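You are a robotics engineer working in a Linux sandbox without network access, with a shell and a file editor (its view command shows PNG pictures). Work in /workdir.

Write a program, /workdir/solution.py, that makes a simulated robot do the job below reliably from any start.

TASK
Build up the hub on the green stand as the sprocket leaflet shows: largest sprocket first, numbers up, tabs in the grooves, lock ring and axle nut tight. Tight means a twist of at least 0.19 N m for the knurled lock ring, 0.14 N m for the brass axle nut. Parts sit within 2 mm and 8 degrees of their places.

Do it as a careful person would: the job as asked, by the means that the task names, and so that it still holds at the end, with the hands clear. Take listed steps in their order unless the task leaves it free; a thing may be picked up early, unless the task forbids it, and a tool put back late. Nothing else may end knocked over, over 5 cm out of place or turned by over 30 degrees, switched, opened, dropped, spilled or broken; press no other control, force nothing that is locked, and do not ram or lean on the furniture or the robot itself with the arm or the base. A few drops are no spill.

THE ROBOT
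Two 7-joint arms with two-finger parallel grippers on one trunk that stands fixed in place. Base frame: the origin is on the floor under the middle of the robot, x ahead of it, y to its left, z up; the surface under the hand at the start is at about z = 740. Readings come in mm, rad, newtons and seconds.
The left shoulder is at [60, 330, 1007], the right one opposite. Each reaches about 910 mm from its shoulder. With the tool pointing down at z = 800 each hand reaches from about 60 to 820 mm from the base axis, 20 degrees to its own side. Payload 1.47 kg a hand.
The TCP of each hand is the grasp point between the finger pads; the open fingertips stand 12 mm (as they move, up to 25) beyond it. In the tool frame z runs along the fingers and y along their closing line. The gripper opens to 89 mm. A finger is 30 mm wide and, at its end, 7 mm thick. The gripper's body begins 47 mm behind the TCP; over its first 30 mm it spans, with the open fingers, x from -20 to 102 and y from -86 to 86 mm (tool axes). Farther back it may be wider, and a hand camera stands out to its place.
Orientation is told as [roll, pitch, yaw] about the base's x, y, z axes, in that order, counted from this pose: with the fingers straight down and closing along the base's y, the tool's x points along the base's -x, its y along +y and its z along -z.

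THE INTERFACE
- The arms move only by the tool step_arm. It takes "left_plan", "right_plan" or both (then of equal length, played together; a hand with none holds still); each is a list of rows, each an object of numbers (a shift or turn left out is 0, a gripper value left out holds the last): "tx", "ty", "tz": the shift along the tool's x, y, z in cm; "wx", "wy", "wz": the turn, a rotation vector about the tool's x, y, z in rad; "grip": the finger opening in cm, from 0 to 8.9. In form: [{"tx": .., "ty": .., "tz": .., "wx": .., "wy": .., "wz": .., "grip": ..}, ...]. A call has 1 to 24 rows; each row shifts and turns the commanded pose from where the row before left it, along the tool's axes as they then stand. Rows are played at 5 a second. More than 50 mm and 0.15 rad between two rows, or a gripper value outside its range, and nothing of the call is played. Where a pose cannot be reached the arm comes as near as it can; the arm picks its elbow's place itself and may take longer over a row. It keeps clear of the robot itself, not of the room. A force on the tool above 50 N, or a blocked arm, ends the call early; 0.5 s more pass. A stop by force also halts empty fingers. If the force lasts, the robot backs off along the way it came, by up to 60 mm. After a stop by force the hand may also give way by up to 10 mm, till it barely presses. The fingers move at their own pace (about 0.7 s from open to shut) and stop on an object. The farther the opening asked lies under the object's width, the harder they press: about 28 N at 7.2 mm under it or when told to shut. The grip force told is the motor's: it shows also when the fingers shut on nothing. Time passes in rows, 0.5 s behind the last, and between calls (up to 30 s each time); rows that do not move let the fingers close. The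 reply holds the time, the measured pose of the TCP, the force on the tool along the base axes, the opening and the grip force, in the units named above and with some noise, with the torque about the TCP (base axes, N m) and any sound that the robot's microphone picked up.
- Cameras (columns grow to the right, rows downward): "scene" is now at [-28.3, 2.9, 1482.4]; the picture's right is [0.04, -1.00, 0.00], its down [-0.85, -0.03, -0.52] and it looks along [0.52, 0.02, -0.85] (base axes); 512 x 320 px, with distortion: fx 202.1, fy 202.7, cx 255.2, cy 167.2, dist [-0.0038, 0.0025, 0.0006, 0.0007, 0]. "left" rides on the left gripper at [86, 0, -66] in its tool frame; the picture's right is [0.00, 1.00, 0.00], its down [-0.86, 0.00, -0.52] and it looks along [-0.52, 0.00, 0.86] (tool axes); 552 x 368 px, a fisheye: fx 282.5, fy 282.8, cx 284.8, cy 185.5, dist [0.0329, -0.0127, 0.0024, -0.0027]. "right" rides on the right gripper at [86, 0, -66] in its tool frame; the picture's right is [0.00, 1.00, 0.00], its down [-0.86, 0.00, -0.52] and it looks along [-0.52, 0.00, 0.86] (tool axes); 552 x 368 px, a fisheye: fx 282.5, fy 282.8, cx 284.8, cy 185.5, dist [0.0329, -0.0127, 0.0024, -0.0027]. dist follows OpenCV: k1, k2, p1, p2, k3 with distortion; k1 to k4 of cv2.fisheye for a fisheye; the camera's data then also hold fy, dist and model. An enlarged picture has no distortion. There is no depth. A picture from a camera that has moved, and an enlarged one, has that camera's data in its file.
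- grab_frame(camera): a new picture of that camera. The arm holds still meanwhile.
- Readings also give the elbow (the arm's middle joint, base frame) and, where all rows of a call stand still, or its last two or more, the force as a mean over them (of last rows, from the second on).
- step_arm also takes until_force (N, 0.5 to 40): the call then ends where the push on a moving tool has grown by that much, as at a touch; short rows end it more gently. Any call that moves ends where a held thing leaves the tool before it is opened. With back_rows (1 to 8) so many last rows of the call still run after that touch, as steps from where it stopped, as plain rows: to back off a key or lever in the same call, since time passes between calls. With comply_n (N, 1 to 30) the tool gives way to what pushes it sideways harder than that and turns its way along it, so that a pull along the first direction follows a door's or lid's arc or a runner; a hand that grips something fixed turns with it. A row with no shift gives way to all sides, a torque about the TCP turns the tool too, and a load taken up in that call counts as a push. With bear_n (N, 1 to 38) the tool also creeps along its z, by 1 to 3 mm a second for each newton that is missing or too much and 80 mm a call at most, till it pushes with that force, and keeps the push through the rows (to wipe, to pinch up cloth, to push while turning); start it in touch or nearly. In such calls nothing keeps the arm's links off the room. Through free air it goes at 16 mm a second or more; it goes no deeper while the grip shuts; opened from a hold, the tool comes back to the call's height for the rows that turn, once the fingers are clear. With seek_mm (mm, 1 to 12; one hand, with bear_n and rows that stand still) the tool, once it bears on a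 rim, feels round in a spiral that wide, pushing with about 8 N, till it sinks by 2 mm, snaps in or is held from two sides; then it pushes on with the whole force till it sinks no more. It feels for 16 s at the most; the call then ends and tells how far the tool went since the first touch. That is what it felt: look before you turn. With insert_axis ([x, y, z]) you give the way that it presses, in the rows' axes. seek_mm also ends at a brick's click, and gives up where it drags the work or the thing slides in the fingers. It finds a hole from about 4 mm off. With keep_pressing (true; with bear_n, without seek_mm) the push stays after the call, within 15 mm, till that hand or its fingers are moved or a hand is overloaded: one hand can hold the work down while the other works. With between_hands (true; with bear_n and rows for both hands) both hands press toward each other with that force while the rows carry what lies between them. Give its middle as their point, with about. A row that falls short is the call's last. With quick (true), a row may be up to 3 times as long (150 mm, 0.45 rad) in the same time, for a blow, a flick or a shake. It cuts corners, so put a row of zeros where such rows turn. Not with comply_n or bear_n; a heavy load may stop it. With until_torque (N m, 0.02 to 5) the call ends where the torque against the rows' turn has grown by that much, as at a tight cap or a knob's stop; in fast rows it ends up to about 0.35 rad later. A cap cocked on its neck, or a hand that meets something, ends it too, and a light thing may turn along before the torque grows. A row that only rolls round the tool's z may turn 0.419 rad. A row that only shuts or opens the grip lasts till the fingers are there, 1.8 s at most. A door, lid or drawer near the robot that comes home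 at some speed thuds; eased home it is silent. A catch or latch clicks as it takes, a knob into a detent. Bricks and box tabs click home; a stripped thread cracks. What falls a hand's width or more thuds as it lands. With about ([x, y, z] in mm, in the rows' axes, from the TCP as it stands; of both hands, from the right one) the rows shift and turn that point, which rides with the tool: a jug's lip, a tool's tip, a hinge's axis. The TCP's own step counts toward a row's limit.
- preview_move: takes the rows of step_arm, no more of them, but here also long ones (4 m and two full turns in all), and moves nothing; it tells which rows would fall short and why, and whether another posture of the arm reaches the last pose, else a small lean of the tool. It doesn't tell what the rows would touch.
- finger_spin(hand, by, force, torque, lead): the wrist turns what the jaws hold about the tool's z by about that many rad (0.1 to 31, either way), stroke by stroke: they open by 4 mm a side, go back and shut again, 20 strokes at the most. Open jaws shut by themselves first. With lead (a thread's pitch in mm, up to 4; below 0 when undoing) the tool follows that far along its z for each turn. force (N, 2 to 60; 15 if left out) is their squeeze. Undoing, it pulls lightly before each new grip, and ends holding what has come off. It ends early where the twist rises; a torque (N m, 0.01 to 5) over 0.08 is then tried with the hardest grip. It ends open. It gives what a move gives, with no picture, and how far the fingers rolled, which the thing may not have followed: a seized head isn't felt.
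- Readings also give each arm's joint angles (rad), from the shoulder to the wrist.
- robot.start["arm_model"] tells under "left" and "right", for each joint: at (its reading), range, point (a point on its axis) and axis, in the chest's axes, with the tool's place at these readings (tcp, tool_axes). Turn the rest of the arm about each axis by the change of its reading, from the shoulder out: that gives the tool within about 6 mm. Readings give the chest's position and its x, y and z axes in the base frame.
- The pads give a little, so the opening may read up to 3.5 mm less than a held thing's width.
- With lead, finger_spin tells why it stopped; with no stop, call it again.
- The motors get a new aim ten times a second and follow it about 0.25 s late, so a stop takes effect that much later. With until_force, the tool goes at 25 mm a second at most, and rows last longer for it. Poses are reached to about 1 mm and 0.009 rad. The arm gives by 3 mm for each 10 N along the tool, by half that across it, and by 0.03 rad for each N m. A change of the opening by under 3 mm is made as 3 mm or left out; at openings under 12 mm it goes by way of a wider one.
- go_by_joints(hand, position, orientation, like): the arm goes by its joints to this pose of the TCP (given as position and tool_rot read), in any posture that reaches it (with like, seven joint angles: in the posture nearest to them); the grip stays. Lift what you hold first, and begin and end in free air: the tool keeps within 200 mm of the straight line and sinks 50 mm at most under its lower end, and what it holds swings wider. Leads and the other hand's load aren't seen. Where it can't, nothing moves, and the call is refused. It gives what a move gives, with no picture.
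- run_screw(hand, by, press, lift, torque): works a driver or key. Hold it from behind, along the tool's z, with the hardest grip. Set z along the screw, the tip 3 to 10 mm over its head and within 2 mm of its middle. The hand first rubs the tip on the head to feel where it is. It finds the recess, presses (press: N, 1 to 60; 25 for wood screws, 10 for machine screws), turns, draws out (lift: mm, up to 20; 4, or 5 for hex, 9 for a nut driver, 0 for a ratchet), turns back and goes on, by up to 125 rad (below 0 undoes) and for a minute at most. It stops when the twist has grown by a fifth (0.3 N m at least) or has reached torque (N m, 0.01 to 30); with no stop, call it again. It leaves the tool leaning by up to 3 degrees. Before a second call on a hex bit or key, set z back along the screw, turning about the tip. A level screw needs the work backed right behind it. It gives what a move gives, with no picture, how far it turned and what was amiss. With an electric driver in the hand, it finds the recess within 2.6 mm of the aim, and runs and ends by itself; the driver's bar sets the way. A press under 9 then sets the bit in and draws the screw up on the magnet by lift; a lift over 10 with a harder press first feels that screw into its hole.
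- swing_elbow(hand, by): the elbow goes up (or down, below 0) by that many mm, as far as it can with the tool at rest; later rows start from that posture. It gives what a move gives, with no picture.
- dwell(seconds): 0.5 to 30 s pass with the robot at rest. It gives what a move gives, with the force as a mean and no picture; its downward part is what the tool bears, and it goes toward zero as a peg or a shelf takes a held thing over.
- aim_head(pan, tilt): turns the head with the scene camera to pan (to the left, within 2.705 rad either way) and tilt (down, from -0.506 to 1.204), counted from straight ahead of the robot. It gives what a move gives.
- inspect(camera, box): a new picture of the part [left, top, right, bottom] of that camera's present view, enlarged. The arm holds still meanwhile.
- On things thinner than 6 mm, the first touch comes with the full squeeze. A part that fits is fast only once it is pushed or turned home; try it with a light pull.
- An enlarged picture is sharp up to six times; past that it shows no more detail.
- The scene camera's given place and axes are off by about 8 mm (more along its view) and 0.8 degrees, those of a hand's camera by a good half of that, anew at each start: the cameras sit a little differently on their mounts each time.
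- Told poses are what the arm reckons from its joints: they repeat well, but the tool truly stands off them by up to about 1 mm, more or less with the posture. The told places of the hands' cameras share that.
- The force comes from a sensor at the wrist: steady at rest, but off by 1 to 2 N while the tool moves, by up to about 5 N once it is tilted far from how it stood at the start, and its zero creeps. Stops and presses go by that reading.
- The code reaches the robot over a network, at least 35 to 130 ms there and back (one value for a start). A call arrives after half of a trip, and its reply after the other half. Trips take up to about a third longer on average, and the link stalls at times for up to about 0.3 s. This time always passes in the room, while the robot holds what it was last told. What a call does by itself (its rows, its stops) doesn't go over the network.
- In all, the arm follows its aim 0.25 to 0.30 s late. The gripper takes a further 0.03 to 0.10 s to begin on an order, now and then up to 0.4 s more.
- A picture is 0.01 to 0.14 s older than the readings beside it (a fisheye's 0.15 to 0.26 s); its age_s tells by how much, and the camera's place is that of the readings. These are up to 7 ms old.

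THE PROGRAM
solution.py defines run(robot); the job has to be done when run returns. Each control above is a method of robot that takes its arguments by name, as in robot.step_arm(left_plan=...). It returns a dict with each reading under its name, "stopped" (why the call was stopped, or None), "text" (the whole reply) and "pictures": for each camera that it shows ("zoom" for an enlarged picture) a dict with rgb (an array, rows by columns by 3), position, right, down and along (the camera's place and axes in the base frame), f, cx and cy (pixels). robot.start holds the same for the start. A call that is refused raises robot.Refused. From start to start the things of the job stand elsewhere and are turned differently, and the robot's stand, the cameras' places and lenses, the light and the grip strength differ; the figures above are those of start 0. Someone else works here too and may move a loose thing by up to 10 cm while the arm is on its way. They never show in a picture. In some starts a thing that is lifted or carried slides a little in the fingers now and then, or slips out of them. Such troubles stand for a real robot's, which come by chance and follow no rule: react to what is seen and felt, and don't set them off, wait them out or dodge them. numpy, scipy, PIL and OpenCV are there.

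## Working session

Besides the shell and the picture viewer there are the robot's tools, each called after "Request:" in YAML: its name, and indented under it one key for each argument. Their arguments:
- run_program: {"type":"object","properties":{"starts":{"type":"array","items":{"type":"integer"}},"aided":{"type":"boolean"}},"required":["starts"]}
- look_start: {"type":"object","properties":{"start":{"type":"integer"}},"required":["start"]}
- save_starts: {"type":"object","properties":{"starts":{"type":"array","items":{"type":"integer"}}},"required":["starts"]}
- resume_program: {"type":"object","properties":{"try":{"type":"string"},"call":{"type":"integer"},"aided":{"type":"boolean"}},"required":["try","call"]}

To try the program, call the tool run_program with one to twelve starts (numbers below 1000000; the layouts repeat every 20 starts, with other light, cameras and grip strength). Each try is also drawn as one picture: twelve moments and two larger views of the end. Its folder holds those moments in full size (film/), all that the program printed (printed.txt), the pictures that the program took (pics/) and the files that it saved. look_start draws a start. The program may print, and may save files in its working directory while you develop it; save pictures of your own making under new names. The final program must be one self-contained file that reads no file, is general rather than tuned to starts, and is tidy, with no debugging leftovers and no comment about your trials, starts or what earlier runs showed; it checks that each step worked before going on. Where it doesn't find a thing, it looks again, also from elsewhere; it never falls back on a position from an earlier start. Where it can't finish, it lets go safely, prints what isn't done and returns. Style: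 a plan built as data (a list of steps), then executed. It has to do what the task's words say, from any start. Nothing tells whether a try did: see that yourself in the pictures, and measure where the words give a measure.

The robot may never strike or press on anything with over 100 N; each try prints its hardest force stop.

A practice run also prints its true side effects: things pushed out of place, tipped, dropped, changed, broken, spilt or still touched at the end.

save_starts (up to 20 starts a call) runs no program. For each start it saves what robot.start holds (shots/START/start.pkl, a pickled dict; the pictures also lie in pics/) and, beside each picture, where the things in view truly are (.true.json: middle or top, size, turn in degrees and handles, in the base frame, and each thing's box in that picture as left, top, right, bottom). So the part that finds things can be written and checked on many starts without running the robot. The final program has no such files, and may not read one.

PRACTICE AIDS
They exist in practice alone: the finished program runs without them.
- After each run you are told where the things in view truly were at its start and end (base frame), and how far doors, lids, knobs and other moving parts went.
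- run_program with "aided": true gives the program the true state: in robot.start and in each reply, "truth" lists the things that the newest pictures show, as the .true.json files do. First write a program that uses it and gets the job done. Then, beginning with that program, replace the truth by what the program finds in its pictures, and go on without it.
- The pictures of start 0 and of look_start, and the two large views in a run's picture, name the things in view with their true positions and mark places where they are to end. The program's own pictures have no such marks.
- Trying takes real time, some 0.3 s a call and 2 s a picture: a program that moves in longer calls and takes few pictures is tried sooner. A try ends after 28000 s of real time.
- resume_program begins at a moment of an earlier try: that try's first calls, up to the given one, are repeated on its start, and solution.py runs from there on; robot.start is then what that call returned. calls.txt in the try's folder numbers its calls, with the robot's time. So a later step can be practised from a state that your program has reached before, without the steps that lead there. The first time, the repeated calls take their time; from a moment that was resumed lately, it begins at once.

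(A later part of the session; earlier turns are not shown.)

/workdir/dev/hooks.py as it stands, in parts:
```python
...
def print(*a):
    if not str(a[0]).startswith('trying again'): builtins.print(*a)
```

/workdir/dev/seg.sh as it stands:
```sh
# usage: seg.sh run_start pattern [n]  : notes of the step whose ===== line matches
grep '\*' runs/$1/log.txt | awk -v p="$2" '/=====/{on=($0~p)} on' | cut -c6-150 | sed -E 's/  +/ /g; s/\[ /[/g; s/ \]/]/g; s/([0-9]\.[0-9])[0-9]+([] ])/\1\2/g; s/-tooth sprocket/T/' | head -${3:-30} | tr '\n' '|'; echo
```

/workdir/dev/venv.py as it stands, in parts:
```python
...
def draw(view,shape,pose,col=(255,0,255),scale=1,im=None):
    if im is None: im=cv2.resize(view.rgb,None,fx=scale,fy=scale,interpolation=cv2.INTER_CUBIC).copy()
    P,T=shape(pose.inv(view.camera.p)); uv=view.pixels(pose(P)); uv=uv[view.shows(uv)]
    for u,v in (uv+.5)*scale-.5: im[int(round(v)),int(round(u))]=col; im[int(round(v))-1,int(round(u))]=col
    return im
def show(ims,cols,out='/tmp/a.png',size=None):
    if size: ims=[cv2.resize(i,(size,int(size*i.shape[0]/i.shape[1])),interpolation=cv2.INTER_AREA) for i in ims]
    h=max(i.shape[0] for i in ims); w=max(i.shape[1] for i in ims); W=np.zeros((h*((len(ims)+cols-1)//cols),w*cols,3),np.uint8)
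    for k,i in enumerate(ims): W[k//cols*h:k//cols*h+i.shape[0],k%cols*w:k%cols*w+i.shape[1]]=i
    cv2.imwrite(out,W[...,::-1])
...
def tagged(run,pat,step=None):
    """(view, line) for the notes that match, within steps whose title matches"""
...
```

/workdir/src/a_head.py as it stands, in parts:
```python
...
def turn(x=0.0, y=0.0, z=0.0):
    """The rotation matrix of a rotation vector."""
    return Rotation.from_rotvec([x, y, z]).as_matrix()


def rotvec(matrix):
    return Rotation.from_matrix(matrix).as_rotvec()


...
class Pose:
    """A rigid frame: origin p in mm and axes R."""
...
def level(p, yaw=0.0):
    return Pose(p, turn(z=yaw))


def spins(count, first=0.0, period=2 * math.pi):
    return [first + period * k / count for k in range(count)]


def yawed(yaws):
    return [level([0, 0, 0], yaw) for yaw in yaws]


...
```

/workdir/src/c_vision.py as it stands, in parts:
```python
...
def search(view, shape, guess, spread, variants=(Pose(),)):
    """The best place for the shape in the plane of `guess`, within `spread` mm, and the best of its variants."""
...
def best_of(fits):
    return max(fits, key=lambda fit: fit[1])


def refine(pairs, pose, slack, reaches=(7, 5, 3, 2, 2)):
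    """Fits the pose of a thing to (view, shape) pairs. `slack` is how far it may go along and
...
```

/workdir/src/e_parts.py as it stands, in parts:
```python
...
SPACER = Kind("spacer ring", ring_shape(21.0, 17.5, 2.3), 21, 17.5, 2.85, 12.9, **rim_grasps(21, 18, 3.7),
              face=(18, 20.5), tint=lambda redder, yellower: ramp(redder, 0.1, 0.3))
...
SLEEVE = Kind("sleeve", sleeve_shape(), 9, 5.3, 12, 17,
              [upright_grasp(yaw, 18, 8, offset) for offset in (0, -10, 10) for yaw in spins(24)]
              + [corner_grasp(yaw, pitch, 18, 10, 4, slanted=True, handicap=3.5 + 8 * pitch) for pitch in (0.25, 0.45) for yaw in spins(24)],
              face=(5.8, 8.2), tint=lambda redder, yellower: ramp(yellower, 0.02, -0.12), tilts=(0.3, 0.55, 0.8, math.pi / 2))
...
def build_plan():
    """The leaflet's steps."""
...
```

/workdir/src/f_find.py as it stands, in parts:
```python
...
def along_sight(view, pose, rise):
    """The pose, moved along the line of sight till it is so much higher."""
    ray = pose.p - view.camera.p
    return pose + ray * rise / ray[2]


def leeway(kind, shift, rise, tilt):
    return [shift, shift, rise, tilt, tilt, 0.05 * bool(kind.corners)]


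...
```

View /tmp/a.png

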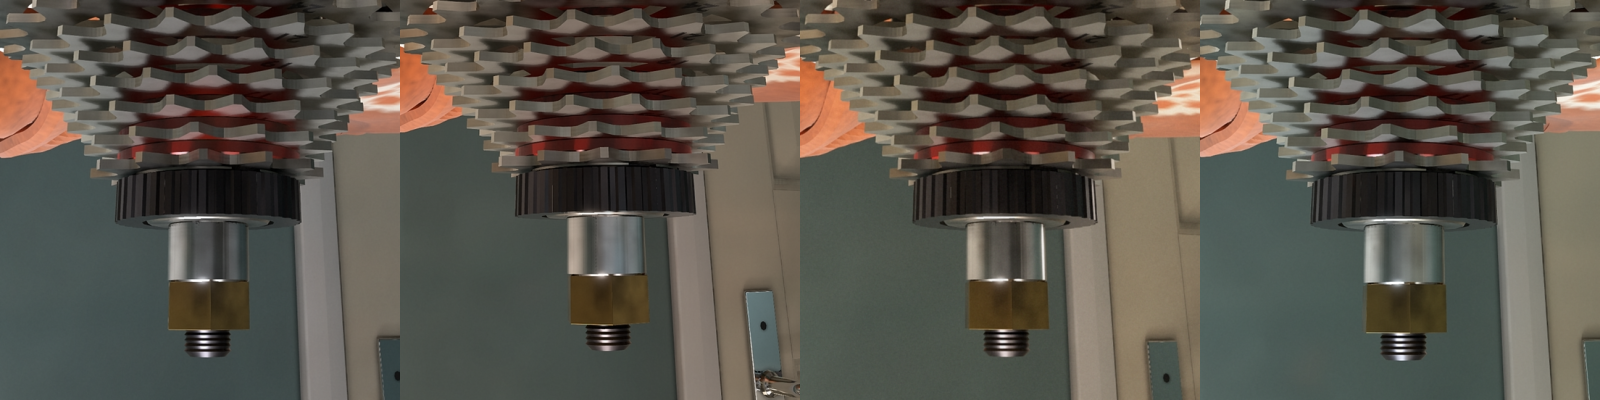

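```bash
cd /workdir && sh dev/seg.sh 043_start202 "4 spacer" 22 | cut -c1-1100; sh dev/seg.sh 043_start211 "10 spacer" 44 | cut -c1-2000; sh dev/seg.sh 043_start202 "17 sleeve" 9 | cut -c1-700; awk '/=====/{on=($0~"10 spacer")} on' runs/043_start211/log.txt | grep -B1 "\* down" | grep "^#" | cut -c1-170 | head -6
```

```text
===== 4 spacer ring|look spacer ring [307.5 162.2 762.2] -0.0 0.0 0.92|grasp left 1.7 [0. 0. 20.0] 22.9 |again [307.5 162.3 762.2] 0.0 0.0 0.9 0.91|closed -0.2 -0.1 [-0.6 -0.1 -0.1]|held [-0.0 -0.1 0.2] [-0.1 -0. 0.] 0.92|hub [-0.9 1.4 -0.5] 0.64|peck [0 0] 0.0 [0.1 -0.2 -0.6]|peck [-0.1 0.2] 0.0 [0.0 -0.0 -1.7]|peck [-0.2 0.4] 0.0 [0.2 0.4 0.3]|held [0.0 -0.0 -0.0] [0.0 0.3 -0.] 0.95|peck [-0.3 -0.3] 0.0 [-0.2 -0.5 -3.2]|down [-0.1 -0.5 -3.5] -28.3 -27.39|down [-0.1 -0.3 -4.7] -28.3 -27.39|down [-0.1 -0.3 -5.1] -28.3 -27.39|down [-0.0 -0.3 -15.9] -28.3 -27.39|down [-0.0 -0.0 -17.5] -28.3 -27.39|TROUBLE the spacer ring jams on the hub|held [-0.0 -0. 0.0] [-0.0 -0.1 0.] 0.94|hub [-0.8 1.6 -0.5] 0.67|peck [0 0] 0.0 [-0.0 -0.0 -4.5]|down [0.3 -0.0 -26.5] -28.3 -27.53|
===== 10 spacer ring|look spacer ring [414.6 -140.5 760.8] 0.0 0.0 0.8|grasp right -1.4 [0. 0. 20.0] 29.7 |again [414.9 -140.1 761.5] 0.0 0.0 0.6 0.64|closed -0.3 -0.1 [-1. 0.2 0.5]|held [-2.3 0.2 1.3] [-3.1 2.6 -0.] 0.67|hub [0.1 -0.2 -0.] 0.72|peck [0 0] 0.0 [-0.4 0.0 -2.5]|down [-0.4 0.1 -3.0] -13.8 -12.31|down [-0.3 0.2 -3.4] -13.8 -12.31|down [-0.3 0.5 -3.3] -13.8 -12.31|down [-0.3 0.5 -3.4] -13.8 -12.31|down [-0.1 0.6 -3.5] -13.8 -12.31|TROUBLE the spacer ring jams on the hub|held [0.3 0.0 -0.6] [-0.4 -3.2 0.2] 0.66|hub [-0.1 -0.4 -0.] 0.72|peck [0 0] 0.0 [-0.0 0.1 -3.3]|down [0.2 -0.3 -3.9] -13.8 -12.03|down [0.1 0.1 -3.7] -13.8 -12.03|down [0.1 0.0 -3.8] -13.8 -12.03|down [0.0 -0.0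 -4.0] -13.8 -12.03|down [0.1 -0.2 -4.3] -13.8 -12.03|TROUBLE the spacer ring jams on the hub|look spacer ring [594. -213.0 750.4] 0.0 0.0 0.74|grasp right -2.0 [-14.3 -0. 19.7] 15.7 |again [594.3 -212.8 751.6] 0.0 0.0 0.7 0.86|closed 0.7 -0.1 [-0.3 0. 2.9]|held [-0.2 0.7 0.3] [0.1 0.1 0.0] 0.94|hub [-0.8 -0.0 0.] 0.65|peck [0 0] 0.0 [0.4 -0.2 -3.5]|down [0.3 -0.3 -13.8] -13.8 -13.8|seat spacer ring [0.4 -0.1 -0.0] 0.4 0.0 0.78|
===== 17 sleeve|look sleeve [447.1 248.9 761.3] 0.0 0.0 0.84|grasp left 1.5 [0. 0. 16.9] 31.1 |again [447.0 249.0 761.1] 0.0 0.0 0.4 0.0|TROUBLE the sleeve is no longer where it was|look sleeve [426.3 261.7 750.3] -0.0 0.7 0.01|round sleeve 0.66[414. 328. 761.] 0.24[311. 387. 766.] 0.24[481. 59. 762.] 0.22[483. -38. 762.]|look sleeve [413.5 329.3 760.6] -0.0 0.0 0.91|grasp left 0.5 [0. 0. 16.9] 14.7 |
#317 t=590.8 step r n=9 {'until_force': 2.5} p[534.8, 13.9, 895.4] r[-0.056, -0.045, -1.388] F[-0.8, -0.2, 0.3] T[0.04, -0.13, -0.03] w=41.2 gf=21.8 q7=-1.033 STOP 3 (rig
#318 t=592.1 step r n=9 {'until_force': 2.5} p[534.9, 14.0, 895.0] r[-0.056, -0.045, -1.388] F[-0.9, -0.6, 0.6] T[0.04, -0.12, -0.03] w=41.2 gf=21.8 q7=-1.031 STOP 3 (rig
#319 t=593.4 step r n=8 {'until_force': 2.5} p[534.9, 14.3, 895.1] r[-0.056, -0.045, -1.388] F[-0.9, -0.3, 0.7] T[0.04, -0.12, -0.03] w=41.2 gf=22.1 q7=-1.031 STOP 3 (rig
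#320 t=594.7 step r n=8 {'until_force': 2.5} p[534.9, 14.3, 895.0] r[-0.056, -0.045, -1.388] F[-0.8, -0.1, 0.4] T[0.03, -0.13, -0.02] w=41.2 gf=22.4 q7=-1.031 STOP 3 (rig
#321 t=596.0 step r n=8 {'until_force': 2.5} p[535.1, 14.4, 894.9] r[-0.056, -0.045, -1.388] F[-0.8, -0.3, 0.7] T[0.05, -0.11, -0.03] w=41.2 gf=22.2 q7=-1.031 STOP 3 (rig
#330 t=616.2 step r n=8 {'until_force': 2.5} p[535.7, 11.7, 894.1] r[-0.067, 0.012, -1.394] F[-0.8, -0.1, 0.5] T[0.02, -0.12, -0.03] w=41.2 gf=21.5 q7=-1.072 STOP 4 (righ
```

```bash
cd /workdir && cat > /tmp/v.py <<'EOF'
exec(open('dev/venv.py').read())
run='043_start211'
L=tagged(run,'look spacer','10 spacer'); Aa=tagged(run,'again','10 spacer'); H=tagged(run,'held','10 spacer')
ims=[L[0][0].rgb,Aa[0][0].rgb,H[0][0].rgb]
v=H[0][0]; g=level(v.z['P'])
for tilt in (0.0,):
    for rise in (-3,0,3):
        p,s=refine([(v,SPACER.shape)],search(v,SPACER.shape,along_sight(v,g,rise),4),leeway(SPACER,2,1,0.03)); print(p.p-g.p,rotvec(p.R)*57.3,s)
ims[2]=draw(v,SPACER.shape,p,(0,255,0))
show(ims,3,size=520)
EOF
python3 /tmp/v.py; grep -h "\* held" runs/043*/log.txt | awk '{print $NF}' | sort -n | head -8 | tr '\n' ' '; grep -h "\* again" runs/043*/log.txt | awk '{print $NF}' | sort -n | head -8 | tr '\n' ' '
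```

```text
[ 0.2  -3.27 -2.  ] [ 0.71  0.31 -0.  ] 0.5134738130029466
[ 0.38 -0.68  1.49] [ 0.29 -2.85  0.01] 0.9084488586403513
[ 0.37 -0.61  1.56] [ 0.36 -2.85  0.01] 0.9140816488243504
0.59 0.62 0.65 0.66 0.67 0.68 0.69 0.69 0.0 0.43 0.53 0.56 0.6 0.61 0.63 0.64 
```

View /tmp/a.png

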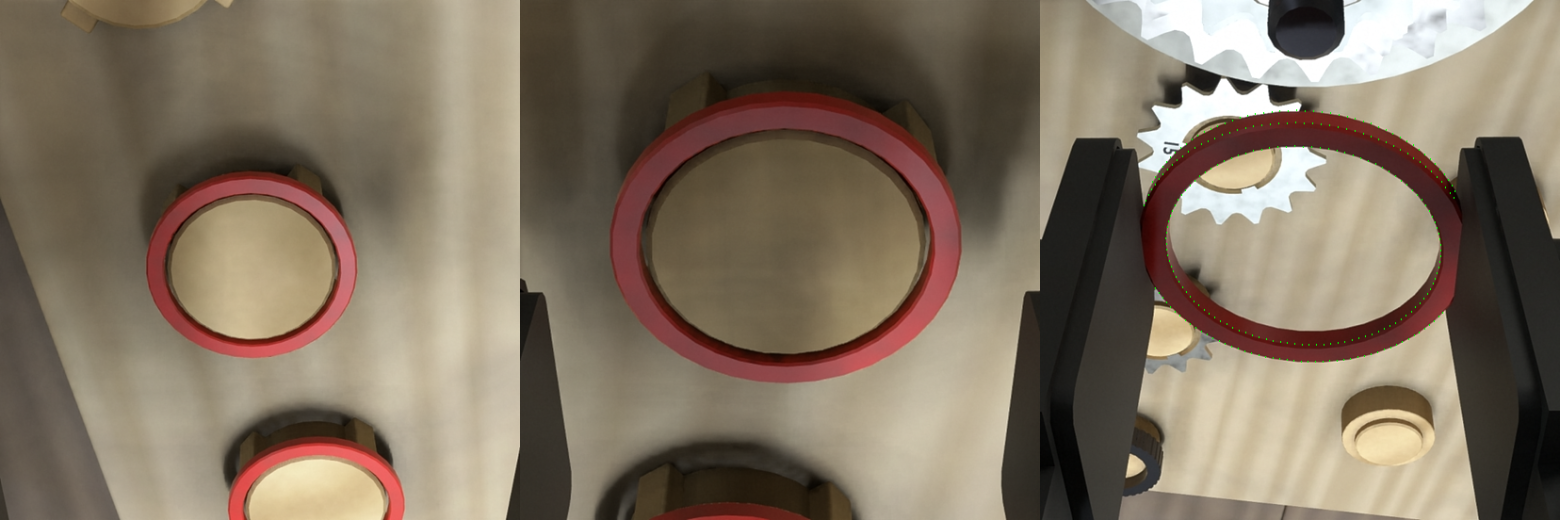

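```bash
cd /workdir && cat > /tmp/v.py <<'EOF'
exec(open('dev/venv.py').read())
plan=build_plan()
for run in sorted(os.listdir('runs')):
    if not run.startswith('043'): continue
    for k,st in enumerate(plan):
        H=tagged(run,'held',f'===== {k} ')
        if not H: continue
        v,l=H[0]; sup=float(l.split()[-1])
        if sup>0.8: continue
        kind=st.kind; yaw=0.0
        A_=tagged(run,'again',f'===== {k} ')[0][1]; 
        g=level(v.z['P'])
        if kind.corners: g=level(g.p,search(v,kind.shape,g,1,yawed(spins(240))).yaw)
        p0,s0=refine([(v,kind.shape)],g,leeway(kind,2,0.05 if kind is SLEEVE else 1,0.03))
        axis=g.R.T@v.tool.R[:,1]; slides=[Pose(R=turn(*a*axis)) for a in np.arange(-0.4,0.41,0.05)]
        p,s=best_of([refine([(v,kind.shape)],search(v,kind.shape,g*Pose([0,0,r]),10,slides),leeway(kind,3,3,0.1)) for r in (0,-3,-6,3)])
        print(run[-3:],k,kind.name[:9],sup,'first',round(s0,2),p0.p-g.p,round(p0.tilt*57.3,1),'wide',round(s,2),p.p-g.p,round(p.tilt*57.3,1))
EOF
python3 /tmp/v.py
```

```text
202 6 spacer ri 0.76 first 0.77 [ 1.17 -0.23 -0.18] 0.4 wide 0.93 [ 1.28 -0.5   0.13] 0.3
202 16 lock ring 0.68 first 0.68 [0.   0.34 0.33] 0.0 wide 0.68 [0.01 0.35 0.34] 0.1
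202 17 sleeve 0.74 first 0.74 [-0.17 -0.24 -0.  ] 0.9 wide 0.79 [-0.17  0.21 -0.46] 0.6
205 16 lock ring 0.69 first 0.69 [-0.   -0.18 -0.86] 0.3 wide 0.69 [ 0.   -0.2  -0.87] 0.3
205 17 sleeve 0.69 first 0.69 [0.18 0.18 0.  ] 0.5 wide 0.8 [ 0.21 -0.34  0.54] 0.7
208 3 24-tooth  0.79 first 0.79 [-0.36 -0.38 -0.33] 0.3 wide 0.79 [-0.36 -0.38 -0.32] 0.3
208 4 spacer ri 0.59 first 0.94 [ 1.02 -1.09  2.15] 0.4 wide 0.94 [ 1.04 -1.15  2.23] 0.4
208 10 spacer ri 0.62 first 0.62 [-0.59 -0.72 -0.97] 2.8 wide 0.88 [-0.41  0.25  1.49] 0.1
208 16 lock ring 0.65 first 0.65 [ 0.37 -0.16 -0.11] 0.3 wide 0.66 [ 0.37 -0.17 -0.12] 0.3
208 17 sleeve 0.78 first 0.78 [0.24 0.13 0.01] 0.4 wide 0.82 [0.2  0.51 0.4 ] 0.1
211 10 spacer ri 0.67 first 0.54 [ 0.52 -0.68 -0.8 ] 2.9 wide 0.91 [ 0.38 -0.63  1.54] 2.9
211 14 spacer ri 0.75 first 0.74 [0.98 0.52 0.29] 1.2 wide 0.91 [ 1.16  0.21 -0.26] 0.2
211 16 lock ring 0.69 first 0.69 [ 0.37 -0.37 -0.63] 0.2 wide 0.7 [ 0.37 -0.36 -0.62] 0.2
```

```bash
cd /workdir; wc -l src/*; cat dev/mk.sh; cat dev/hooks.py; cat dev/t5.py; cat src/a_*.py
```

```text
   94 src/a_head.py
  162 src/b_shapes.py
  163 src/c_vision.py
  226 src/d_robot.py
  170 src/e_parts.py
  151 src/f_find.py
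  859 src/g_job.py
 1825 total
cd /workdir; cat src/[a-z]_*.py dev/hooks.py $@ > solution.py; python3 -m py_compile solution.py


# ======== dev hooks
import builtins, pickle, time as _time
np.set_printoptions(suppress=True, precision=2, linewidth=200)
_LOG = open('log.txt', 'a')
def log(*a): builtins.print(*a, file=_LOG, flush=True)
_N = [0, 0]
_call = Link.__call__
def _logged(self, control, **a):
    _N[0] += 1
    try: r = _call(self, control, **a)
    except Trouble as e: log('#', _N[0], control, 'REFUSED', e); raise
    h = a.get('hand') or ('left' if 'left_plan' in a else 'right' if 'right_plan' in a else None)
    if control == 'preview_move': 'every row is in reach' in r['text'] or log('#', _N[0], 'PREVIEW', r['text'][:400])
    elif h:
        extra = {k: v for k, v in a.items() if k not in ('hand', 'left_plan', 'right_plan', 'like', 'position', 'orientation')}
        log(f"#{_N[0]} t={r['time']} {control[:4]} {h[0]} n={len(a.get(h+'_plan', []))} {extra or ''} p{r[h+'_position']} r{r[h+'_tool_rot']} F{r[h+'_wrist_force']} T{r[h+'_torque']} w={r[h+'_grip_width']} gf={r[h+'_finger_force']} q7={r[h+'_joint angles'][6]} {(r['stopped'] or '').replace('the force on the tool changed by as much as was asked; the commanded pose now lies on the row','F').replace(' hand)',')').replace('stopped in row','STOP')[:400].split(chr(39)+'s line')[0]} {r.get('sound', '')}")
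        if control == 'finger_spin': log('   ', {k: v for k, v in r.items() if not k.startswith(('left', 'right', 'chest', 'head', 'text', 'pictures', 'truth'))})
    return r
Link.__call__ = _logged
_vinit = View.__init__
def _vsave(self, picture, camera):
    _vinit(self, picture, camera); self.n = _N[0]
View.__init__ = _vsave
def dump(name, view, **more):
    ok, buf = cv2.imencode('.png', view.rgb)
    pickle.dump(dict(png=buf, f=view.f, cx=view.centre[0], cy=view.centre[1], cam=(view.camera.p, view.camera.R), **more), open(name + '.pkl', 'wb'))
_look = Arm.look
def _looked(self, point, radius):
    v = _look(self, point, radius); dump(f'v{_N[0]:03d}', v, tool=(self.pose.p, self.pose.R), w=self.opening, P=np.array(point), arm=self.name); return v
Arm.look = _looked
_hlook = Head.look
def _hlooked(self, points=None):
    v = _hlook(self, points)
    if v is not None: dump(f'h{_N[0]:03d}', v)
    return v
Head.look = _hlooked
def note(*a): log('   *', *[np.round(x, 2) if isinstance(x, (float, np.floating, np.ndarray)) else x for x in a])
_survey = Job.survey
def _surveyed(self, *a):
    _survey(self, *a); note('hub', self.hub.p, self.hub.yaw, 'head error', self.head_error, [(h.p, round(h.yaw, 3)) for h in self.hubs.values()])
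    for k in dict.fromkeys(s.kind for s in self.sightings): note(k.name, *[f'{s.score:.2f}{(s.pose.p - self.hub.p)[:2].round()}' for s in self.sightings if s.kind is k])
Job.survey = _surveyed
def print(*a):
    if not str(a[0]).startswith('trying again'): builtins.print(*a)

def side_view(job):
    for arm in job.arms:
        for h in (0.5, 0.0, 1.0, 1.57, 2.2, 3.14):
            R = tool_axes(arm.side * h, -0.55); back = turn(z=arm.side * h) @ [-1, 0, 0]
            T = Pose(job.hub.p + 200 * back + 25 * UP - R @ CAMERA_MOUNT.p, R)
            if arm.reaches(T) and arm.reaches(T + 100 * UP):
                job.travel(arm, T, opening=89); arm.look(job.hub([0, 0, 2]), 42); note('side view'); job.park(); return

def run(robot):
    job = Job(robot, build_plan()); job.carry_out()
    if job.done == len(job.plan): side_view(job)
import math
from contextlib import suppress
from dataclasses import dataclass
from itertools import chain
from typing import Callable

import cv2
import numpy as np
from scipy.fft import fft2, ifft2, next_fast_len
from scipy.spatial.distance import cdist
from scipy.spatial.transform import Rotation

UP = np.array([0.0, 0.0, 1.0])


# ---------------------------------------------------------------- frames

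def turn(x=0.0, y=0.0, z=0.0):
    """The rotation matrix of a rotation vector."""
    return Rotation.from_rotvec([x, y, z]).as_matrix()


def rotvec(matrix):
    return Rotation.from_matrix(matrix).as_rotvec()


def wrap(angle, period=2 * math.pi):
    """The equivalent angle nearest to zero."""
    return (angle + period / 2) % period - period / 2


class Pose:
    """A rigid frame: origin p in mm and axes R."""

    def __init__(self, p=(0, 0, 0), R=np.eye(3)):
        self.p, self.R = np.array(p, float), np.array(R, float)

    def __call__(self, points):
        return np.asarray(points, float) @ self.R.T + self.p

    def __mul__(self, other):
        return Pose(self(other.p), self.R @ other.R)

    def __add__(self, shift):
        return Pose(self.p + shift, self.R)

    def at_height(self, z):
        return Pose([self.p[0], self.p[1], z], self.R)

    @property
    def inv(self):
        return Pose(-self.p @ self.R, self.R.T)

    @property
    def yaw(self):
        return math.atan2(self.R[1, 0] - self.R[0, 1], self.R[0, 0] + self.R[1, 1])

    @property
    def tilt(self):
        return math.acos(min(1.0, self.R[2, 2]))


def angle_between(one, other):
    return np.linalg.norm(rotvec(one.R.T @ other.R))


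def level(p, yaw=0.0):
    return Pose(p, turn(z=yaw))


def spins(count, first=0.0, period=2 * math.pi):
    return [first + period * k / count for k in range(count)]


def yawed(yaws):
    return [level([0, 0, 0], yaw) for yaw in yaws]


def mean_pose(poses):
    return Pose(np.mean([q.p for q in poses], 0), Rotation.from_matrix([q.R for q in poses]).mean().as_matrix())


TOOL_DOWN = np.diag([-1.0, 1.0, -1.0])
CAMERA_MOUNT = Pose([86, 0, -66], turn(y=-0.5435) @ turn(z=math.pi / 2))


def tool_axes(yaw, pitch=0.0):
    return turn(z=yaw) @ turn(y=pitch) @ TOOL_DOWN


def fingertip(opening):
    """How far the fingertips stand beyond the TCP: they swing on 55 mm links."""
    return math.sqrt(55 ** 2 - (opening / 2 - 9) ** 2) - 30.04
```

```bash
cd /workdir; cat src/b_*.py src/c_*.py
```

```text
# ---------------------------------------------------------------- shapes
# A shape is a function of the eye's place (in the thing's frame, origin on its top face) that
# gives points on the edges to be seen from there, and their directions.

def path(corners, spacing=1.0, trim=0.25):
    """Points and directions along a polyline, leaving out its very corners."""
    points, tangents = [], []
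    for a, b in zip(np.array(corners[:-1], float), np.array(corners[1:], float)):
        length = np.linalg.norm(b - a)
        n = max(1, round((length - 2 * trim) / spacing))
        share = (trim + (np.arange(n) + 0.5) / n * (length - 2 * trim)) / length
        points.append(a + share[:, None] * (b - a)), tangents.append(np.tile((b - a) / length, (n, 1)))
    return np.vstack(points), np.vstack(tangents)


def arc(radius, z=0.0, start=0.0, end=2 * math.pi, spacing=1.0):
    n = max(2, round(abs(end - start) * radius / spacing))
    a = start + (np.arange(n) + 0.5) / n * (end - start)
    return (np.stack([radius * np.cos(a), radius * np.sin(a), z + 0 * a], 1),
            np.stack([-np.sin(a), np.cos(a), 0 * a], 1) * np.sign(end - start))


def polar(radius, angle, z=0.0):
    return radius * math.cos(angle), radius * math.sin(angle), z


def joined(*edges):
    return np.vstack([e[0] for e in edges]), np.vstack([e[1] for e in edges])


def repeated(edges, count, first=0.0):
    spins = [turn(z=first + 2 * math.pi * k / count).T for k in range(count)]
    return joined(*[(edges[0] @ spin, edges[1] @ spin) for spin in spins])


def finger_shape(opening):
    """The outline of both fingers as the hand's camera sees it, in the tool frame."""
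    lines = [[(15, 6.96, -11), (15, 6.96, -4)], [(14.3, 5.3, -0.9), (14.3, 2, -0.9)],
             [(11, -0.03, -0.68), (-10, -0.03, -0.68)], [(-15.18, -0.07, -5), (-15.18, -0.07, -32)],
             [(6.85, 13.96, -26), (6.85, 13.96, -12)], [(6.85, 12.5, -10.59), (6.85, 9.5, -10.59)]]
    points, tangents = joined(*[path(np.add(line, [0, opening / 2, fingertip(opening)]), 0.5) for line in lines])
    edges = joined((points, tangents), (points * [1, -1, 1], tangents * [1, -1, 1]))
    return lambda eye: edges


def backwards(edges):
    return edges[0], -edges[1]


def sides(eye, radius, low, high):
    """The two outlines of an upright cylinder."""
    towards, spread = math.atan2(eye[1], eye[0]), math.acos(radius / max(radius, math.hypot(*eye[:2])))
    return joined(*[path([polar(radius, a, low), polar(radius, a, high)]) for a in (towards - spread, towards + spread)])


def unhidden(shape, columns, pose=Pose()):
    """The shape of a thing at this pose, less what upright tubes (inner, outer, low, high) on the z axis hide."""
    def seen(eye):
        points, tangents = shape(eye)
        start, ray, keep = pose(points), pose(eye) - pose(points), np.ones(len(points), bool)
        for inner, outer, low, high in columns:
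            first, last = (np.maximum((z - start[:, 2]) / ray[:, 2], 0) for z in (low, high))
            nearest = np.clip(-(start * ray)[:, :2].sum(1) / (ray[:, :2] ** 2).sum(1), first, last)
            radii = [np.linalg.norm(start[:, :2] + t[:, None] * ray[:, :2], axis=1) for t in (nearest, first, last)]
            keep &= (start[:, 2] > high - 0.05) | (radii[0] > outer - 0.15) | (np.max(radii, 0) < inner)
        return points[keep], tangents[keep]
    return seen


def plate(outline, thickness, bore=None):
    """A flat part: its outline (material on the left), and the foot of the walls that face the eye."""
    points, tangents = outline
    outward = np.cross(tangents, UP)

    def seen(eye):
        facing = ((eye - points) * outward).sum(1) > 0.1 * np.linalg.norm(eye - points, axis=1)
        return joined(outline, (points[facing] - thickness * UP, tangents[facing]), *([bore] if bore else []))
    return seen


def windows(inner, outer, inner_angle, first):
    """Six windows between spokes."""
    a, b = inner_angle, math.radians(20.85)
    return repeated(joined(arc(inner, 0, -a, a), path([polar(inner, a), polar(outer, b)]),
                           arc(outer, 0, b, -b), path([polar(outer, -b), polar(inner, -a)])), 6, first)


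def pitch_radius(teeth):
    return 6.35 / math.sin(math.pi / teeth)


def sprocket_shape(teeth):
    """A sprocket with its number and a tab towards -x and a tooth towards -y."""
    pitch, half, tab = pitch_radius(teeth), math.pi / teeth, 0.167
    flank = [(pitch + 2.25, 0.83, 0), polar(pitch - 3.27, half - 2.07 / pitch), polar(pitch - 4.05, half)]
    tooth = path([np.multiply(q, [1, -1, 1]) for q in flank[::-1]] + flank)
    third = joined(path([polar(17.5, -tab), polar(15.6, -tab), polar(15.6, tab), polar(17.5, tab)], 0.6),
                   arc(17.5, 0, tab, 2 * math.pi / 3 - tab))
    edges = [repeated(tooth, teeth, -math.pi / 2), backwards(repeated(third, 3, math.pi))]
    if teeth >= 19:
        edges.append(windows(23.43, pitch - 10.7, math.radians(15.73), math.pi / 6))
    return plate(joined(*edges), 1.9)


def guard_shape():
    return plate(joined(arc(61.5), backwards(arc(17.45)), windows(27.8, 51.7, math.radians(17.8), 0)), 1.9)


def ring_shape(outer, inner, height):
    spacing = min(1.0, outer / 16)
    flat = plate(arc(outer, spacing=spacing), height, arc(inner, spacing=spacing))
    return lambda eye: joined(flat(eye), sides(eye, outer, -height, 0)) if height > 5 else flat(eye)


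def sleeve_shape():
    """The sleeve as seen from any side, with both edges of the chamfers that face the eye."""
    def seen(eye):
        towards = math.atan2(eye[1], eye[0])
        edges = [sides(eye, 9.0, -11.5, -0.5)]
        for z, inwards in ((0.0, -1), (-12.0, 1)):
            edges.append(arc(9.0, z + 0.45 * inwards, towards - 1.45, towards + 1.45, 0.8))
            if (z - eye[2]) * inwards > 0.2 * np.linalg.norm(eye):
                edges += [arc(8.57, z, spacing=0.8), arc(5.62, z, spacing=0.8),
                          arc(5.3, z + 0.33 * inwards, towards + 1.64, towards + 4.64, 0.8)]
        return joined(*edges)
    return seen


def posed(shape, pose):
    """The shape of a thing that lies at this pose."""
    def seen(eye):
        points, tangents = shape(pose.inv(eye))
        return pose(points), tangents @ pose.R.T
    return seen


def nut_shape():
    """The nut with two of its flats facing along x."""
    return plate(path([polar(9.66, math.pi / 6 + k * math.pi / 3) for k in range(7)], 0.5), 9.0, arc(5.26, spacing=0.5))


# The hub's frame lies on top of the grooved body, with a groove towards -x.
SHOULDER, BODY_TOP, THREAD_TOP, AXLE_TOP = -37.2, 0.8, 10.8, 36.6
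HUB_COLUMNS = [(0, 4.9, THREAD_TOP, AXLE_TOP - 1.1), (0, 13.6, 0, THREAD_TOP), (0, 17.14, -37.9, 0), (0, 20.56, -43.04, -37.9)]


def hub_top_shape(eye):
    """The axle and the top of the lock ring's thread."""
    towards = math.atan2(eye[1], eye[0])
    return joined(arc(13.3, THREAD_TOP, spacing=0.7), arc(4.8, THREAD_TOP, towards - 1.3, towards + 1.3, 0.5),
                  arc(3.87, AXLE_TOP, spacing=0.7), arc(4.92, 35.5, towards + 1.7, towards + 4.58, 0.7),
                  sides(eye, 4.87, 19, 35), sides(eye, 4.8, 11, 17))


def hub_shape():
    half, hole = 0.2, arc(1.12, -43, spacing=0.7)
    groove = joined(*[path([polar(17.1, a, -37.6), polar(17.1, a, -1)]) for a in (-half, half)])
    land = arc(17.1, 0, half, 2 * math.pi / 3 - half)
    body = joined(arc(28.93, -43), repeated((hole[0] + [24.4, 0, 0], hole[1]), 18, math.pi / 2), arc(20.56, -37.6),
                  repeated(joined(groove, land), 3, math.pi))
    return unhidden(lambda eye: joined(body, sides(eye, 17.1, -37.6, 0), hub_top_shape(eye)), HUB_COLUMNS)

# ---------------------------------------------------------------- seeing

class View:
    """An undistorted picture with the pose of its camera. `hidden` marks pixels to ignore."""

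    def __init__(self, picture, camera):
        self.rgb = np.asarray(picture["rgb"])
        self.f, self.centre = picture["f"], np.array([picture["cx"], picture["cy"]])
        self.camera = camera
        self.tone = np.sqrt(self.rgb.astype(np.float32) / 255 + 0.02)
        self.smooth = cv2.GaussianBlur(self.tone, (0, 0), 1.0)
        self.hidden = np.zeros(self.rgb.shape[:2], np.uint8)

    def pixels(self, points):
        q = self.camera.inv(points)
        return self.centre + self.f * q[..., :2] / np.maximum(q[..., 2:], 1.0)

    def hide(self, corners):
        hull = cv2.convexHull(np.round(self.pixels(corners)).astype(np.int32))
        cv2.fillConvexPoly(self.hidden, hull, 1)

    def shows(self, uv, margin=3):
        height, width = self.hidden.shape
        u, v = np.round(uv).astype(int)[..., 0], np.round(uv).astype(int)[..., 1]
        inside = (u >= margin) & (u < width - margin) & (v >= margin) & (v < height - margin)
        return inside & (self.hidden[np.clip(v, 0, height - 1), np.clip(u, 0, width - 1)] == 0)

    def edges_near(self, uv, normal, reach):
        """For each pixel: the distance along its normal to the likeliest edge, how clear that
        edge is (0 to 1), and whether the picture grows lighter (+1) or darker (-1) there."""
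        steps = np.arange(-reach - 1, reach + 1.01, 0.5)
        along = normal[:, ::-1] * [1, -1]
        line = uv[:, None] + steps[None, :, None] * normal[:, None]
        profile = sum(sample(self.smooth, line + k * along[:, None]) for k in (-1.5, 0, 1.5)) / 3
        slope = profile[:, 2:] - profile[:, :-2]
        rise = slope.sum(2)
        strength = np.linalg.norm(slope, axis=2)
        left, mid, right = strength[:, :-2], strength[:, 1:-1], strength[:, 2:]
        steps, clear = steps[2:-2], mid / (mid + 0.02)
        merit = clear * ((mid >= left) & (mid > right)) * np.exp(-0.5 * (steps / reach) ** 2)
        pick = np.arange(len(uv)), merit.argmax(1)
        bend = np.minimum((left + right - 2 * mid)[pick], -1e-6)
        offset = steps[pick[1]] + np.clip(0.25 * (left - right)[pick] / bend, -0.3, 0.3)
        return offset, clear[pick] * (merit[pick] > 0), np.sign(rise[:, 1:-1][pick])


def sample(image, uv):
    uv = uv.astype(np.float32)
    return cv2.remap(image, uv[..., 0], uv[..., 1], cv2.INTER_LINEAR, borderMode=cv2.BORDER_REPLICATE)


class Map:
    """Views laid onto the xy plane of a pose, as a field of edge directions."""

    def __init__(self, views, plane, half, cell):
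        self.plane, self.cell = plane, cell
        self.eye = plane.inv(views[0].camera.p)
        self.half = np.ceil(np.broadcast_to(half, 2) / cell).astype(int)
        x, y = np.meshgrid(*(np.arange(-n, n + 1) * cell for n in self.half))
        points = plane(np.stack([x, y, 0 * x], -1))
        self.rgb = np.zeros(x.shape + (3,), np.float32)
        field = np.zeros(x.shape, np.complex64)
        for view in views:
            uv = view.pixels(points)
            seen = view.shows(uv)
            blur = 0.5 * cell * view.f / np.linalg.norm(view.camera.p - plane.p)
            tone = sample(cv2.GaussianBlur(view.tone, (0, 0), max(blur, 0.5)), uv)
            gx, gy = (cv2.Sobel(tone, cv2.CV_32F, i, 1 - i) / 8 for i in (1, 0))
            edges = ((gx + 1j * gy) ** 2).sum(2) / ((gx * gx + gy * gy).sum(2) + 0.018 ** 2)
            field[seen], self.rgb[seen] = edges[seen], sample(view.rgb, uv)[seen]
        self.spectrum = fft2(field, [next_fast_len(n) for n in x.shape])

    def match(self, shape):
        """How well the shape's edges lie on the map's, for each place of its origin. The shape
        is drawn as the camera would see it in the middle."""
        (points, tangents), eye = shape(self.eye), self.eye
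        ends = [eye[:2] + (q - eye)[:, :2] * (eye[2] / (eye[2] - q[:, 2:])) for q in (points, points + 0.1 * tangents)]
        angle = np.arctan2(*(ends[1] - ends[0]).T[::-1])
        cells = -np.round(ends[0][:, ::-1] / self.cell).astype(int) % self.spectrum.shape
        stamp = np.zeros_like(self.spectrum)
        np.add.at(stamp, tuple(cells.T), -np.exp(-2j * angle) / max(len(cells), 1))
        return ifft2(fft2(stamp) * self.spectrum).real[:self.rgb.shape[0], :self.rgb.shape[1]].copy()

    def pose(self, column, row):
        return self.plane * Pose([*(np.array([column, row]) - self.half) * self.cell, 0])


def search(view, shape, guess, spread, variants=(Pose(),)):
    """The best place for the shape in the plane of `guess`, within `spread` mm, and the best of its variants."""
    radius = np.linalg.norm(shape(guess.inv(view.camera.p))[0], axis=1).max(initial=1)
    chart = Map([view], guess, radius + spread, float(np.clip((radius + spread) / 110, 0.3, 0.7)))
    n = int(spread / chart.cell)
    low, best = chart.half[0] - n, (-1.0, guess)
    for variant in variants:
        scores = chart.match(posed(shape, variant))[low:low + 2 * n + 1, low:low + 2 * n + 1]
        _, score, _, (column, row) = cv2.minMaxLoc(scores)
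        if score > best[0]:
            best = score, chart.pose(column + low, row + low) * variant
    return best[1]


def best_of(fits):
    return max(fits, key=lambda fit: fit[1])


def refine(pairs, pose, slack, reaches=(7, 5, 3, 2, 2)):
    """Fits the pose of a thing to (view, shape) pairs. `slack` is how far it may go along and
    about its own axes (mm, rad). Returns the pose and the share of its edges that are seen."""
    moved, glare, support = np.zeros(6), 0.0, 0.0
    stiffness = np.diag(np.append(1 / np.maximum(slack, 1e-6) ** 2, 4.0))
    for reach in reaches:
        rows, offsets, clears = [], [], []
        for view, shape in pairs:
            points, tangents = shape(pose.inv(view.camera.p))
            shown = view.shows(view.pixels(pose(points)), reach + 3)
            points, tangents = points[shown], tangents[shown]
            if len(points) < 12:
                return pose, 0.0
            uv = view.pixels(pose(points))
            normal = (view.pixels(pose(points + 0.01 * tangents)) - uv)[:, ::-1] * [1, -1]
            normal /= np.linalg.norm(normal, axis=1, keepdims=True) + 1e-12
            offset, clear, rise = view.edges_near(uv, normal, reach)
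            pull = np.stack([((view.pixels(pose(points + 0.01 * axis)) - uv) * normal).sum(1) * 100
                             for axis in np.eye(3)], 1)
            rows.append(np.column_stack([pull, np.cross(points, pull), rise]))
            offsets.append(offset), clears.append(clear)
        rows, offset, clear = np.vstack(rows), np.concatenate(offsets), np.concatenate(clears)
        step = np.append(np.zeros(6), glare)
        for width in reach * np.array([0.6, 0.4, 0.3, 0.25]):
            weight = clear ** 2 / (1 + ((offset - rows @ step) / width) ** 2) ** 2
            step = np.linalg.solve(rows.T * weight @ rows + stiffness,
                                   rows.T * weight @ offset - stiffness @ np.append(moved, 0))
        pose, moved, glare = pose * Pose(step[:3], turn(*step[3:6])), moved + step[:6], step[6]
        support = float(np.mean(np.exp(-0.5 * (offset - rows @ step) ** 2) * (clear > 0.3)))
    return pose, support


def hand_view(picture, tool, mount, opening):
    """A hand camera's view, with the fingers masked."""
    view = View(picture, tool * mount)
    tip, y = fingertip(opening), opening / 2
    for side in (-1, 1):
        for xs, ys, zs in (((-15.5, 15.5), (y - 0.3, y + 7.3), (tip - 40, tip)),
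                           ((-12, 13), (y + 1, y + 16), (tip - 42, tip - 10)),
                           ((-12, 14), (y - 3, y + 26), (-47, tip - 36))):
            view.hide(tool([(a, side * b, c) for a in xs for b in ys for c in zs]))
    return view


def fit_mount(picture, opening):
    """Where a hand's camera truly sits, from a picture of its own fingers, and how well that fits."""
    view, shape = View(picture, CAMERA_MOUNT), finger_shape(opening)
    facing = Pose([0, 0, fingertip(opening)], turn(y=0.75 * math.pi))
    best, jitter = (Pose(), 0.0), np.random.default_rng(0)
    for depth in range(-15, 16, 3):
        seen = search(view, posed(shape, facing.inv), facing * Pose([0, 0, depth]), 18)
        for k in range(5):
            nudge = Pose(jitter.normal(0, 0.3, 3), turn(*jitter.normal(0, 0.01, 3)))
            start = (seen if k < 3 else best[0] * facing) * nudge * facing.inv
            fit = refine([(view, shape)], start, [10, 10, 10, 0.02, 0.02, 0.02], (6, 4, 3, 2, 2, 1.5))
            best = best_of([best, fit])
    return best[0].inv * CAMERA_MOUNT, best[1]
```

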